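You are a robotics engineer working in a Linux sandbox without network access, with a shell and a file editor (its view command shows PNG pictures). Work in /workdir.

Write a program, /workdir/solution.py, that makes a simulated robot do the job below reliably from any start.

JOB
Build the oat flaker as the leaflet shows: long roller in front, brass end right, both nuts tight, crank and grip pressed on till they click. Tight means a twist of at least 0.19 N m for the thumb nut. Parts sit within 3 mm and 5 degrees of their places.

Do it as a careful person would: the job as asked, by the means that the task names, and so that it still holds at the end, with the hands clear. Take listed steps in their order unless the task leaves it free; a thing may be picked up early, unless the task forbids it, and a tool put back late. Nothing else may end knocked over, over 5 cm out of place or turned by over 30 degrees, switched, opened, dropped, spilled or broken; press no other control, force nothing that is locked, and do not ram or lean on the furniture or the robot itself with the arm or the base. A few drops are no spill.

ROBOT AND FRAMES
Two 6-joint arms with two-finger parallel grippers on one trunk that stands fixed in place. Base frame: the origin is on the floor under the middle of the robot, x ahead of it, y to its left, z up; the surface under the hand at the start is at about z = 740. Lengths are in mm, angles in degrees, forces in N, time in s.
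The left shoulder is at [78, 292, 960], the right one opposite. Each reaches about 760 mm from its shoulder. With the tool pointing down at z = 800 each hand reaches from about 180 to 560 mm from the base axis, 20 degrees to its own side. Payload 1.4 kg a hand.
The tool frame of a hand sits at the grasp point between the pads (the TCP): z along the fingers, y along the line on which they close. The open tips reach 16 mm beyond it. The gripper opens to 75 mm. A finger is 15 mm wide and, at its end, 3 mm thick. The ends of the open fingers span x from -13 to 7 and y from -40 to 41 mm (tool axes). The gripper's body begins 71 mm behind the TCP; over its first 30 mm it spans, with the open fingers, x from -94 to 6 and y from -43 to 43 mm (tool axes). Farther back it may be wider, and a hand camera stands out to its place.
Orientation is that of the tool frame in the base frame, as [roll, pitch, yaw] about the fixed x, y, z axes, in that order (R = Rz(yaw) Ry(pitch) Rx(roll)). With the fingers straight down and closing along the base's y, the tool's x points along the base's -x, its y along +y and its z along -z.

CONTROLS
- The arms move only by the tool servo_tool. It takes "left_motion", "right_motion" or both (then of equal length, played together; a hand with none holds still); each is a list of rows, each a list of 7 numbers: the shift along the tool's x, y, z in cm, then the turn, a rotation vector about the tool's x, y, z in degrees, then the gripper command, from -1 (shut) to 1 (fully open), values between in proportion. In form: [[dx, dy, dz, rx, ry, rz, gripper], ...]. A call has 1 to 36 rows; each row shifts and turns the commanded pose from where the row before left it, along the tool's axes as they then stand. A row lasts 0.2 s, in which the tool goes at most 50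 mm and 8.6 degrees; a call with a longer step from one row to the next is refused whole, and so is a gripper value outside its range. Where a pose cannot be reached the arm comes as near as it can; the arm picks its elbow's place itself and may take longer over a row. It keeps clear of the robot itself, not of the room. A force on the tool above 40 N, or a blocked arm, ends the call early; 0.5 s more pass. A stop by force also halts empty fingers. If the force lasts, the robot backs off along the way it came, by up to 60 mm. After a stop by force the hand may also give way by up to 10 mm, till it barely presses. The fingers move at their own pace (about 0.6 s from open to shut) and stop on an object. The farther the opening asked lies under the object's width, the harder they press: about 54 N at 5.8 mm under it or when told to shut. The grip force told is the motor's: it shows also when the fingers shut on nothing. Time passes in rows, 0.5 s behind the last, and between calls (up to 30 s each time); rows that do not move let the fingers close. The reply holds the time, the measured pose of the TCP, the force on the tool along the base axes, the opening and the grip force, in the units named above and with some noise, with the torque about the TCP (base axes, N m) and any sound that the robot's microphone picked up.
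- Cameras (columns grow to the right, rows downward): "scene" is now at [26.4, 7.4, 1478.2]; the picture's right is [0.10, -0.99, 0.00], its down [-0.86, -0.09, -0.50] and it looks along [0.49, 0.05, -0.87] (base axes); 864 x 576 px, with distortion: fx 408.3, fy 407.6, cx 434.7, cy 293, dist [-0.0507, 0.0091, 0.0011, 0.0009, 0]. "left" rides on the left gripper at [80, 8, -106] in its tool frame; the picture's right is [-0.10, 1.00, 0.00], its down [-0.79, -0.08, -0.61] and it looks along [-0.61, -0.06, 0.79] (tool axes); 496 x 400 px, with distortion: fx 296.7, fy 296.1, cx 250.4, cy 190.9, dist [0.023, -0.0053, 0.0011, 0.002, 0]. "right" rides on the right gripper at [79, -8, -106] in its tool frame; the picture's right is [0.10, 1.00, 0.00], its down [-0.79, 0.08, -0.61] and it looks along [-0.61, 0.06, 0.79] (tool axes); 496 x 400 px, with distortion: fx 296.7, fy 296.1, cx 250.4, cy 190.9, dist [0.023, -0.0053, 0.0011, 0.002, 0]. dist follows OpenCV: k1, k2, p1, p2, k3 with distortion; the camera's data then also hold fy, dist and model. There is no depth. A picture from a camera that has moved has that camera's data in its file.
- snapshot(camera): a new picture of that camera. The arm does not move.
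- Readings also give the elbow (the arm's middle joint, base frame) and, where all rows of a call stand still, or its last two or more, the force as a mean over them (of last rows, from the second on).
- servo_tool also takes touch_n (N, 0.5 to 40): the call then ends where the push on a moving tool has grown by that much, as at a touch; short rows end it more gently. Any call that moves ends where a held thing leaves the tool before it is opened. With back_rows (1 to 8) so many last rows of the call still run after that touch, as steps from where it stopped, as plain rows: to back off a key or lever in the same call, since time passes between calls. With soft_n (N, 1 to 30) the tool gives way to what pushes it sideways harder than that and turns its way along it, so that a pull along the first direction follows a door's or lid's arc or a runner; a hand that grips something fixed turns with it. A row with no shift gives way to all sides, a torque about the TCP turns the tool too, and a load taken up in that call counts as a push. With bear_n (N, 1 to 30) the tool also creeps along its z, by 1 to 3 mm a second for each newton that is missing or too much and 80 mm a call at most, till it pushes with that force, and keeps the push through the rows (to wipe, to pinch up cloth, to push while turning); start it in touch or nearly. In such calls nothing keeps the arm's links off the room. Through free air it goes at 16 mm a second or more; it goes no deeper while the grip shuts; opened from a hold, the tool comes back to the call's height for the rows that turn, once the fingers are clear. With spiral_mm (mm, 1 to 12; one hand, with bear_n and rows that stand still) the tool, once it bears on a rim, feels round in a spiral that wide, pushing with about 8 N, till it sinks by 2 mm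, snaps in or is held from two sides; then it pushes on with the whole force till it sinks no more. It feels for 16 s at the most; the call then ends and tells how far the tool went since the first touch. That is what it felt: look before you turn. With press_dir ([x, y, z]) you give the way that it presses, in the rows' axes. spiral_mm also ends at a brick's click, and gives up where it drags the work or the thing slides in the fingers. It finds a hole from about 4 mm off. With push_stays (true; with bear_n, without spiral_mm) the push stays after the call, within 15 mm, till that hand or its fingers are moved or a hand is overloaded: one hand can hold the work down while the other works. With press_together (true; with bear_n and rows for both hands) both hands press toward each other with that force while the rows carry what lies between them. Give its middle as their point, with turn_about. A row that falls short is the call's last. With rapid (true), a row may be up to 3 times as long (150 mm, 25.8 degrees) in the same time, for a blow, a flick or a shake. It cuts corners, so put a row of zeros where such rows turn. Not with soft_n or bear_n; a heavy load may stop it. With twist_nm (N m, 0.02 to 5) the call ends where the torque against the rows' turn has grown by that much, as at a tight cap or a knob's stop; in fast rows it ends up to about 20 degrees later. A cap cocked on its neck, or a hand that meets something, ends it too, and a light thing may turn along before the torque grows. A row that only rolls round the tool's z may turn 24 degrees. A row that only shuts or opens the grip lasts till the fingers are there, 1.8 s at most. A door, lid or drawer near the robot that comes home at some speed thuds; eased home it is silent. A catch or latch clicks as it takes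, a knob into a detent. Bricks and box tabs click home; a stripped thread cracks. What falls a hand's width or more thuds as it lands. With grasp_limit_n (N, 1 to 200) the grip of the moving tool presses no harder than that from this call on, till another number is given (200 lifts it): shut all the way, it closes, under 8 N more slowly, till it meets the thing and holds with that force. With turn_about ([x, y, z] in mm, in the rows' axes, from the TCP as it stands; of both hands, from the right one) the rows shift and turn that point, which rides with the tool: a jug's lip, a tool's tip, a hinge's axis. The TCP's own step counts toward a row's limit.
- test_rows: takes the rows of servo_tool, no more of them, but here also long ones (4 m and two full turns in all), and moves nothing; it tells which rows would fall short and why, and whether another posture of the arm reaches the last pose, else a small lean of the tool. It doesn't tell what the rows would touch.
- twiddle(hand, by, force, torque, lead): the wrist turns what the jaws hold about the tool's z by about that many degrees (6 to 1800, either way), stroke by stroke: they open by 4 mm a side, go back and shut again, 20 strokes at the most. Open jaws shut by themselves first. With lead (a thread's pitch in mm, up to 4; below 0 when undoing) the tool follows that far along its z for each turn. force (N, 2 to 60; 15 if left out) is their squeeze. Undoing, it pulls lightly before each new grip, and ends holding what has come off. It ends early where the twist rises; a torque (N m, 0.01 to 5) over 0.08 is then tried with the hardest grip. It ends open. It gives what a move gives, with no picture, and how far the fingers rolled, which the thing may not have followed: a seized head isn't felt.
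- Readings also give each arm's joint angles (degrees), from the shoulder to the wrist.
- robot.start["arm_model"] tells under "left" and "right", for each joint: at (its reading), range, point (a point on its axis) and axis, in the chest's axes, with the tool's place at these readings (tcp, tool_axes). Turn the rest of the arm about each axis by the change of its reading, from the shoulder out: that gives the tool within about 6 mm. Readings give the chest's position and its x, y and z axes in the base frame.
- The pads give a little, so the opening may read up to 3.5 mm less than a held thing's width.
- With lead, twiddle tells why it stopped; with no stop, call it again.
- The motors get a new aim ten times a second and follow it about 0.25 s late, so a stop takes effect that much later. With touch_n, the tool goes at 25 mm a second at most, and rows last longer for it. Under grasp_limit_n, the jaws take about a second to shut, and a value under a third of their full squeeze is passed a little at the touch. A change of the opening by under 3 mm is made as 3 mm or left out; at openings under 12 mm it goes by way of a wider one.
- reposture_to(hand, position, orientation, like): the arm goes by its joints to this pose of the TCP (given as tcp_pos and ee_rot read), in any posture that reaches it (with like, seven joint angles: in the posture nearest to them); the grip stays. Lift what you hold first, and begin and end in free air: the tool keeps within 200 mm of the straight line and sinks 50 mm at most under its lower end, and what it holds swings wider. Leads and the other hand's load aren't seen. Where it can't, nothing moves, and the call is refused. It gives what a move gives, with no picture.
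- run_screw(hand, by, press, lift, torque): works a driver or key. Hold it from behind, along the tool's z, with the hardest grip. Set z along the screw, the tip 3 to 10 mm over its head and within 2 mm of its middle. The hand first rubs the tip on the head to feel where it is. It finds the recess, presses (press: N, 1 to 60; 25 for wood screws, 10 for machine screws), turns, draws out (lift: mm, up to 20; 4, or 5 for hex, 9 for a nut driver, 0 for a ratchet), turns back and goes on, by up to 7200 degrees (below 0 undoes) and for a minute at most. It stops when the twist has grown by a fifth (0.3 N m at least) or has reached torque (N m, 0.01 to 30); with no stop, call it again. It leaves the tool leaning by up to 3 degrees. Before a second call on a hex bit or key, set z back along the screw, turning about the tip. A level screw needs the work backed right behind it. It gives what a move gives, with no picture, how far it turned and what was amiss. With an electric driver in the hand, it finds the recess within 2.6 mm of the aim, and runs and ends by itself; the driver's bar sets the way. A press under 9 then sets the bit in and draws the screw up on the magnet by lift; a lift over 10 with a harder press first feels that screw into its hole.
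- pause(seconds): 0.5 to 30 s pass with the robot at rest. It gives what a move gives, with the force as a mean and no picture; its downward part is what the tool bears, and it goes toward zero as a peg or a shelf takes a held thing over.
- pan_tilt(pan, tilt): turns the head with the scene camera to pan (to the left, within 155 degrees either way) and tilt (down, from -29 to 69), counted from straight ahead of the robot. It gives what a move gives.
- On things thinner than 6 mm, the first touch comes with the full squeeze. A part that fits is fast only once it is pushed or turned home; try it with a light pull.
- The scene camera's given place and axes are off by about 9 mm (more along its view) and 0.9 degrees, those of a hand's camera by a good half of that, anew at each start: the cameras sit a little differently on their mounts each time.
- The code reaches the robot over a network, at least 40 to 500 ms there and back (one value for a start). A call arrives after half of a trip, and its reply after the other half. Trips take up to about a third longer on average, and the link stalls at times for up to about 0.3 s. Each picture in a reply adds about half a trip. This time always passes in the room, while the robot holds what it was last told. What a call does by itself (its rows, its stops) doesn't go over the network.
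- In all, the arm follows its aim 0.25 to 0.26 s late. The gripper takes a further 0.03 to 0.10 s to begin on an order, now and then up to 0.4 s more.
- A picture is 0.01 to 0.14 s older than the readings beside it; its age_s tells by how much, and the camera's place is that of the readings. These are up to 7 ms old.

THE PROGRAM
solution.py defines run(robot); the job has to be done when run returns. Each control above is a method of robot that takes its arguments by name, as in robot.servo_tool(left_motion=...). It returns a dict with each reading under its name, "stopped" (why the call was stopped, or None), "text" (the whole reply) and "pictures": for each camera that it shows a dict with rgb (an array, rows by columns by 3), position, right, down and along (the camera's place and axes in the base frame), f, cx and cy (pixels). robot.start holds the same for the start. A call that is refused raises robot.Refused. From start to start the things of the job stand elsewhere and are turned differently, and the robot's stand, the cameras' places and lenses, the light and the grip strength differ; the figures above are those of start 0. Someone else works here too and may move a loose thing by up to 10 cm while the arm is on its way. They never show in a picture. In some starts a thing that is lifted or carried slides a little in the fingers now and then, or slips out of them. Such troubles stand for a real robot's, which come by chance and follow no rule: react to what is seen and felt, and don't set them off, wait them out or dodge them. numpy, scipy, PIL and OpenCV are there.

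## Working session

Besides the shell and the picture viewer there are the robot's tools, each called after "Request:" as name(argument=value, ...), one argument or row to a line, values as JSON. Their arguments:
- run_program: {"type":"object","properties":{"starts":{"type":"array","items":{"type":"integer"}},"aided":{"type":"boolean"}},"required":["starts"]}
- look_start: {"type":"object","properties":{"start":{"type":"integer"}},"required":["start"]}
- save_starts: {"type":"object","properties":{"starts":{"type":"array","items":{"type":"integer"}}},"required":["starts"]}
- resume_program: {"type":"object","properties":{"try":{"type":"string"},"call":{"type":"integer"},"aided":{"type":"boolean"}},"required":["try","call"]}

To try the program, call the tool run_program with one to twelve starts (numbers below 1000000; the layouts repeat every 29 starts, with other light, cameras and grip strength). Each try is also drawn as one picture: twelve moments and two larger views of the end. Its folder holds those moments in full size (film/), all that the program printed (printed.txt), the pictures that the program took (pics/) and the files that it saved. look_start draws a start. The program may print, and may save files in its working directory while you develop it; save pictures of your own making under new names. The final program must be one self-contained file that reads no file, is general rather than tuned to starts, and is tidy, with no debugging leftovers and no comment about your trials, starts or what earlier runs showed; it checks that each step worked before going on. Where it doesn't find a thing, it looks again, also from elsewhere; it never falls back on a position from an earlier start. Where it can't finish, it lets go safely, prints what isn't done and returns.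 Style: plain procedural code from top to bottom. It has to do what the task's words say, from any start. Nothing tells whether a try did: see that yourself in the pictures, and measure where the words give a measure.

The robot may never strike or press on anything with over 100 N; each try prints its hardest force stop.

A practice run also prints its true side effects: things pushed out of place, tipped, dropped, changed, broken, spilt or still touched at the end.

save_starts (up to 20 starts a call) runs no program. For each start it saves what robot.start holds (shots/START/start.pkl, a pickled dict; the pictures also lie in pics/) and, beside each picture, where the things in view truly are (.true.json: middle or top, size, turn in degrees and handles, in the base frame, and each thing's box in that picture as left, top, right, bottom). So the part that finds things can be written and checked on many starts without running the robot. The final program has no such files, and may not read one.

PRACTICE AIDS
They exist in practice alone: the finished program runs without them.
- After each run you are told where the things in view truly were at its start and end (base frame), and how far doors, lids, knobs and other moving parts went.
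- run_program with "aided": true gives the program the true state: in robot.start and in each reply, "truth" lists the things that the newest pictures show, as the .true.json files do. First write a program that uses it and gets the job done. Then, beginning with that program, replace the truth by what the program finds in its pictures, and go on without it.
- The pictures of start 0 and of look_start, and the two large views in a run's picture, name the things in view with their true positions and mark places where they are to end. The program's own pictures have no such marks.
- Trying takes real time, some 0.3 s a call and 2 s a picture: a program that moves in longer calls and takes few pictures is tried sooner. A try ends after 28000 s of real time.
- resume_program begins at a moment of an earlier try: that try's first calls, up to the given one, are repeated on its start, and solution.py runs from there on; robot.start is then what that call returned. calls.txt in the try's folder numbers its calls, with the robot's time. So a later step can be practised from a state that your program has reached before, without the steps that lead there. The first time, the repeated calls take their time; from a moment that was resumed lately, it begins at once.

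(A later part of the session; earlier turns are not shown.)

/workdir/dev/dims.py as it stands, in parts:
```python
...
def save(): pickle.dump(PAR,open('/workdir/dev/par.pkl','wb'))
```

```bash
cd /workdir; ls -la src dev; ls runs | tail -30
```

```text
dev:
total 348
drwxr-xr-x 3 agent agent  4096 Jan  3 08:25 .
drwxr-xr-x 9 agent agent  4096 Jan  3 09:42 ..
-rw-r--r-- 1 agent agent   341 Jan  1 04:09 a5.py
-rw-r--r-- 1 agent agent  2375 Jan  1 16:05 after_21.py
-rw-r--r-- 1 agent agent  3197 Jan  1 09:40 after_g.py
-rw-r--r-- 1 agent agent  1696 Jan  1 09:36 after_k.py
-rw-r--r-- 1 agent agent   234 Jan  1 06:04 after_survey.py
-rw-r--r-- 1 agent agent   200 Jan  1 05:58 all.sh
-rw-r--r-- 1 agent agent   738 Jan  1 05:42 base.py
-rw-r--r-- 1 agent agent  1089 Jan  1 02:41 basefit.py
-rw-r--r-- 1 agent agent   745 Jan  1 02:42 basefit2.py
-rw-r--r-- 1 agent agent  1619 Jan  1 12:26 best.py
-rw-r--r-- 1 agent agent  1024 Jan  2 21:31 blind.py
-rw-r--r-- 1 agent agent  1446 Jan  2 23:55 build.py
-rw-r--r-- 1 agent agent   562 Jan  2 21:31 c.py
-rw-r--r-- 1 agent agent   511 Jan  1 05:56 cl.py
-rw-r--r-- 1 agent agent   877 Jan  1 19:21 clr.py
-rw-r--r-- 1 agent agent  1265 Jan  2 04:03 cr.py
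-rw-r--r-- 1 agent agent  1286 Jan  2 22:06 cr2.py
-rw-r--r-- 1 agent agent  1334 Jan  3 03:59 cr3.py
-rw-r--r-- 1 agent agent  1556 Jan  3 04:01 cr4.py
-rw-r--r-- 1 agent agent   755 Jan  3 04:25 cr5.py
-rw-r--r-- 1 agent agent   700 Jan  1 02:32 crop.py
-rw-r--r-- 1 agent agent  3340 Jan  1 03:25 dims.py
-rw-r--r-- 1 agent agent  3856 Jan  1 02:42 ds.py
-rw-r--r-- 1 agent agent  2865 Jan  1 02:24 e1.py
-rw-r--r-- 1 agent agent  2285 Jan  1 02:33 e2.py
-rw-r--r-- 1 agent agent  2366 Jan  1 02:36 e3.py
-rw-r--r-- 1 agent agent  4659 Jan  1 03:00 e4.py
-rw-r--r-- 1 agent agent  2167 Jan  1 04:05 e5.py
-rw-r--r-- 1 agent agent   261 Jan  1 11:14 ed.py
-rw-r--r-- 1 agent agent  1156 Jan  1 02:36 ehead.py
-rw-r--r-- 1 agent agent   600 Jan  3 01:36 ends.py
-rw-r--r-- 1 agent agent  5224 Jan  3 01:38 fake.py
-rw-r--r-- 1 agent agent  2920 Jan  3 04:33 fake2.py
-rw-r--r-- 1 agent agent  1502 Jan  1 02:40 fing.py
-rw-r--r-- 1 agent agent  3565 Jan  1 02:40 fing2.py
-rw-r--r-- 1 agent agent 11167 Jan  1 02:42 geo.py
-rw-r--r-- 1 agent agent   962 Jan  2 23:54 gin.py
-rw-r--r-- 1 agent agent  2134 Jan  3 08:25 held.py
-rw-r--r-- 1 agent agent   562 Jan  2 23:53 high.py
-rw-r--r-- 1 agent agent  1918 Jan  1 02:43 kin.py
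-rw-r--r-- 1 agent agent  1461 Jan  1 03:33 kin2.py
-rw-r--r-- 1 agent agent   771 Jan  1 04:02 lay.py
-rw-r--r-- 1 agent agent  1097 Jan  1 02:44 lens.py
-rw-r--r-- 1 agent agent   409 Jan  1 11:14 lg.sh
-rw-r--r-- 1 agent agent  3015 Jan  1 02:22 lib0.py
-rw-r--r-- 1 agent agent  2081 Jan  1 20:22 mc.py
-rw-r--r-- 1 agent agent  1319 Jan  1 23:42 mo.py
-rw-r--r-- 1 agent agent   440 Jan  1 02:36 models.py
-rw-r--r-- 1 agent agent   678 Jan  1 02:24 mont.py
-rw-r--r-- 1 agent agent   659 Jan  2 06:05 multi.py
-rw-r--r-- 1 agent agent   668 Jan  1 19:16 nuts.py
-rw-r--r-- 1 agent agent   951 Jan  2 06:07 off.py
-rw-r--r-- 1 agent agent   712 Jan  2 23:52 oor.py
-rw-r--r-- 1 agent agent  1759 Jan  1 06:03 ov.py
-rw-r--r-- 1 agent agent  1418 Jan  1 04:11 par.pkl
-rw-r--r-- 1 agent agent   729 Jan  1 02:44 pm.py
-rw-r--r-- 1 agent agent  4495 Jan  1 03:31 pm2.py
-rw-r--r-- 1 agent agent   711 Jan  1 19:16 rc.py
-rw-r--r-- 1 agent agent   862 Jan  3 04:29 real.py
-rw-r--r-- 1 agent agent   392 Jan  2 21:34 rec.py
-rw-r--r-- 1 agent agent   383 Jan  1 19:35 runlist.txt
-rw-r--r-- 1 agent agent  1053 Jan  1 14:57 seat.py
-rw-r--r-- 1 agent agent   960 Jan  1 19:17 seq.py
-rw-r--r-- 1 agent agent  1128 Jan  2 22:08 shown.py
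-rw-r--r-- 1 agent agent   622 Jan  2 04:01 slips.py
-rw-r--r-- 1 agent agent   913 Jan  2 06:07 stage.py
drwxr-xr-x 2 agent agent  4096 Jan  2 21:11 states
-rw-r--r-- 1 agent agent  1224 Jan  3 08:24 still.py
-rw-r--r-- 1 agent agent  2199 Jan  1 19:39 sv.py
-rw-r--r-- 1 agent agent  2115 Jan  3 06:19 sv2.py
-rw-r--r-- 1 agent agent  2172 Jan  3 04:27 swing.py
-rw-r--r-- 1 agent agent   900 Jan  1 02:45 t.py
-rw-r--r-- 1 agent agent  1053 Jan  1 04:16 t1.py
-rw-r--r-- 1 agent agent  3610 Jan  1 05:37 t2.py
-rw-r--r-- 1 agent agent  1628 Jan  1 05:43 t3.py
-rw-r--r-- 1 agent agent  1615 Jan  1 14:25 top.py
-rw-r--r-- 1 agent agent   226 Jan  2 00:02 trace.txt
-rw-r--r-- 1 agent agent   570 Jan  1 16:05 undef.py
-rw-r--r-- 1 agent agent  7437 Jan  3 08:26 wrap.py

src:
total 164
drwxr-xr-x 2 agent agent  4096 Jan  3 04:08 .
drwxr-xr-x 9 agent agent  4096 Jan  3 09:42 ..
-rw-r--r-- 1 agent agent  5422 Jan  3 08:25 a_geom.py
-rw-r--r-- 1 agent agent  3344 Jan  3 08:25 b_model.py
-rw-r--r-- 1 agent agent  3671 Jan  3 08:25 c_arm.py
-rw-r--r-- 1 agent agent  8301 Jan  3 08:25 c_parts.py
-rw-r--r-- 1 agent agent  6076 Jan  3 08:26 d_belief.py
-rw-r--r-- 1 agent agent 10742 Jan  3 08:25 e_vision.py
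-rw-r--r-- 1 agent agent 17243 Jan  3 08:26 f_find.py
-rw-r--r-- 1 agent agent 12522 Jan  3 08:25 g_move.py
-rw-r--r-- 1 agent agent 14053 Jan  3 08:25 h_plan.py
-rw-r--r-- 1 agent agent  7944 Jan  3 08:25 i_look.py
-rw-r--r-- 1 agent agent 23256 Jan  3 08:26 j_handle.py
-rw-r--r-- 1 agent agent  7831 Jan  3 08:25 k_base.py
-rw-r--r-- 1 agent agent 15203 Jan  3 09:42 l_job.py
029_start240
029_start242
029_start244
029_start250
029_start252
029_start255
029_start259
030_start263
030_start265
030_start267
030_start268
030_start270
030_start272
030_start273
030_start274
030_start275
030_start276
030_start277
030_start278
031_start273
032_start280
032_start282
032_start283
032_start285
032_start286
032_start287
032_start289
032_start297
032_start302
032_start306
```

Request:
look_start(
  start=280,
)

```text
time_s: 0.0
left_tcp_pos: [336.2, 207.4, 961.6]
left_ee_rot: [-179.9, 0.1, 179.9]
left_ft_force: [-0.1, 0.1, -0.3]
left_torque: [-0.02, -0.02, -0.01]
left_grip_width: 75.1
left_gripper_force: 0.0
left_joint angles: [16.1, 13.3, 0.0, 93.9, 72.7, 89.9, 16.0]
left_elbow: [138.0, 277.9, 1217.1]
right_tcp_pos: [317.3, -104.6, 961.7]
right_ee_rot: [-179.9, 0.2, -179.8]
right_ft_force: [0.1, -0.7, -1.6]
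right_torque: [0.0, 0.03, 0.04]
right_grip_width: 75.1
right_gripper_force: 0.0
right_joint angles: [33.1, 19.2, 0.0, 86.2, 74.5, 90.2, 32.9]
right_elbow: [149.0, -241.9, 1208.9]
chest position: [-0.0, 0.1, 960.1]
chest axes: [[1.0, -0.0004, 0.0], [0.0004, 1.0, 0.0], [0.0, 0.0, 1.0]]
head pan, tilt: [10.2, 59.2]
pictures: runs/033_start280/pics/000_scene.png, runs/033_start280/pics/000_right.png, runs/033_start280/pics/000_left.png
```

```bash
cd /workdir; rm -f solution_final_copy.txt; cmp solution.py /tmp/solution_032_final.py && echo same-as-clean-build; python3 -m py_compile solution.py && echo compiles; grep -nE "open\(|pickle|truth|time\.time|monotonic" solution.py | head -5; ls runs/032_start282 runs/032_start282/film; for s in 280 282 283 285 286 287 289 297 302 306; do echo "== $s"; tail -n 2 runs/032_start$s/printed.txt | cut -c1-200; done
timeout 20 python3 - <<'E'
import glob
from PIL import Image, ImageDraw
S=[282,283,286,287,302]
W=Image.new('RGB',(1600,3*540),'white')
for i,s in enumerate(S):
    f=sorted(glob.glob(f'runs/032_start{s}/film/*.*g'))[-1]
    im=Image.open(f).convert('RGB'); im.thumbnail((800,540))
    ImageDraw.Draw(im).text((5,5),f'{s} {f.split("/")[-1]}',fill='red')
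    W.paste(im,((i%2)*800,(i//2)*540))
W.save('/tmp/ends.png')
E
```

```text
same-as-clean-build
compiles
runs/032_start282:
calls.txt
film
film.png
pics
printed.txt
solution.py

runs/032_start282/film:
00_0s.png
01_98s.png
02_208s.png
03_312s.png
04_577s.png
05_852s.png
06_1050s.png
07_1379s.png
08_1783s.png
09_2044s.png
10_2273s.png
11_2458s.png
== 280
not done: base, cheek, cheek, bearing, bearing, bearing, bearing, short roller, long roller, keeper, keeper, deck, nut, nut, crank, grip, hopper, lid, box
real seconds: 1643
== 282
done
real seconds: 4307
== 283
done
real seconds: 4287
== 285
not done: keeper, deck, nut, nut, crank, grip, hopper, lid, box
real seconds: 1708
== 286
done
real seconds: 4048
== 287
done
real seconds: 3905
== 289
not done: stopped by the test's wall clock
real seconds: 4448
== 297
not done: stopped by the test's wall clock
real seconds: 4448
== 302
done
real seconds: 4373
== 306
not done: stopped by the test's wall clock
real seconds: 4443
```

View /tmp/ends.png

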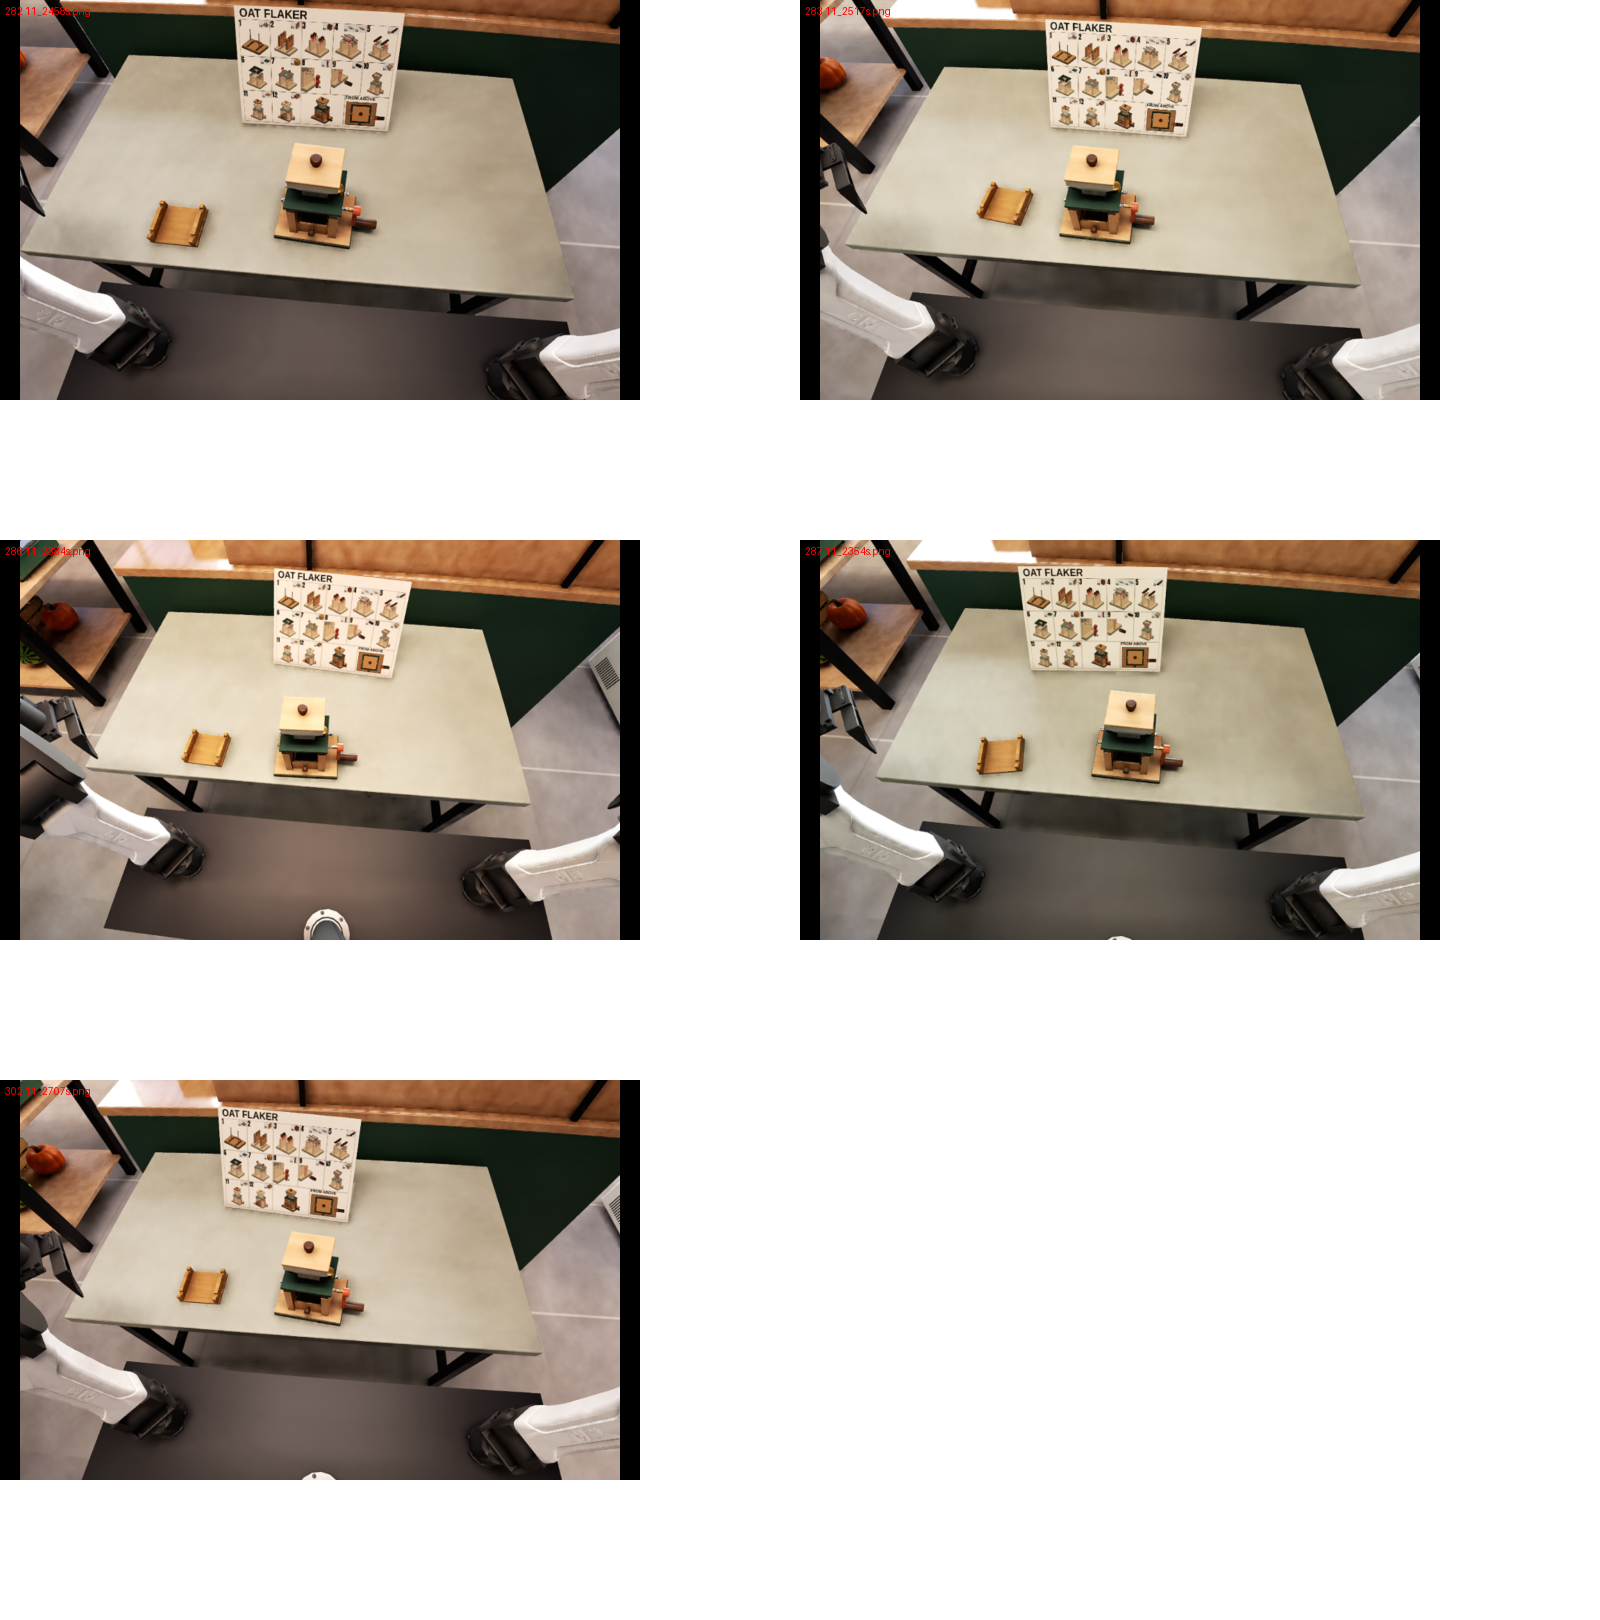

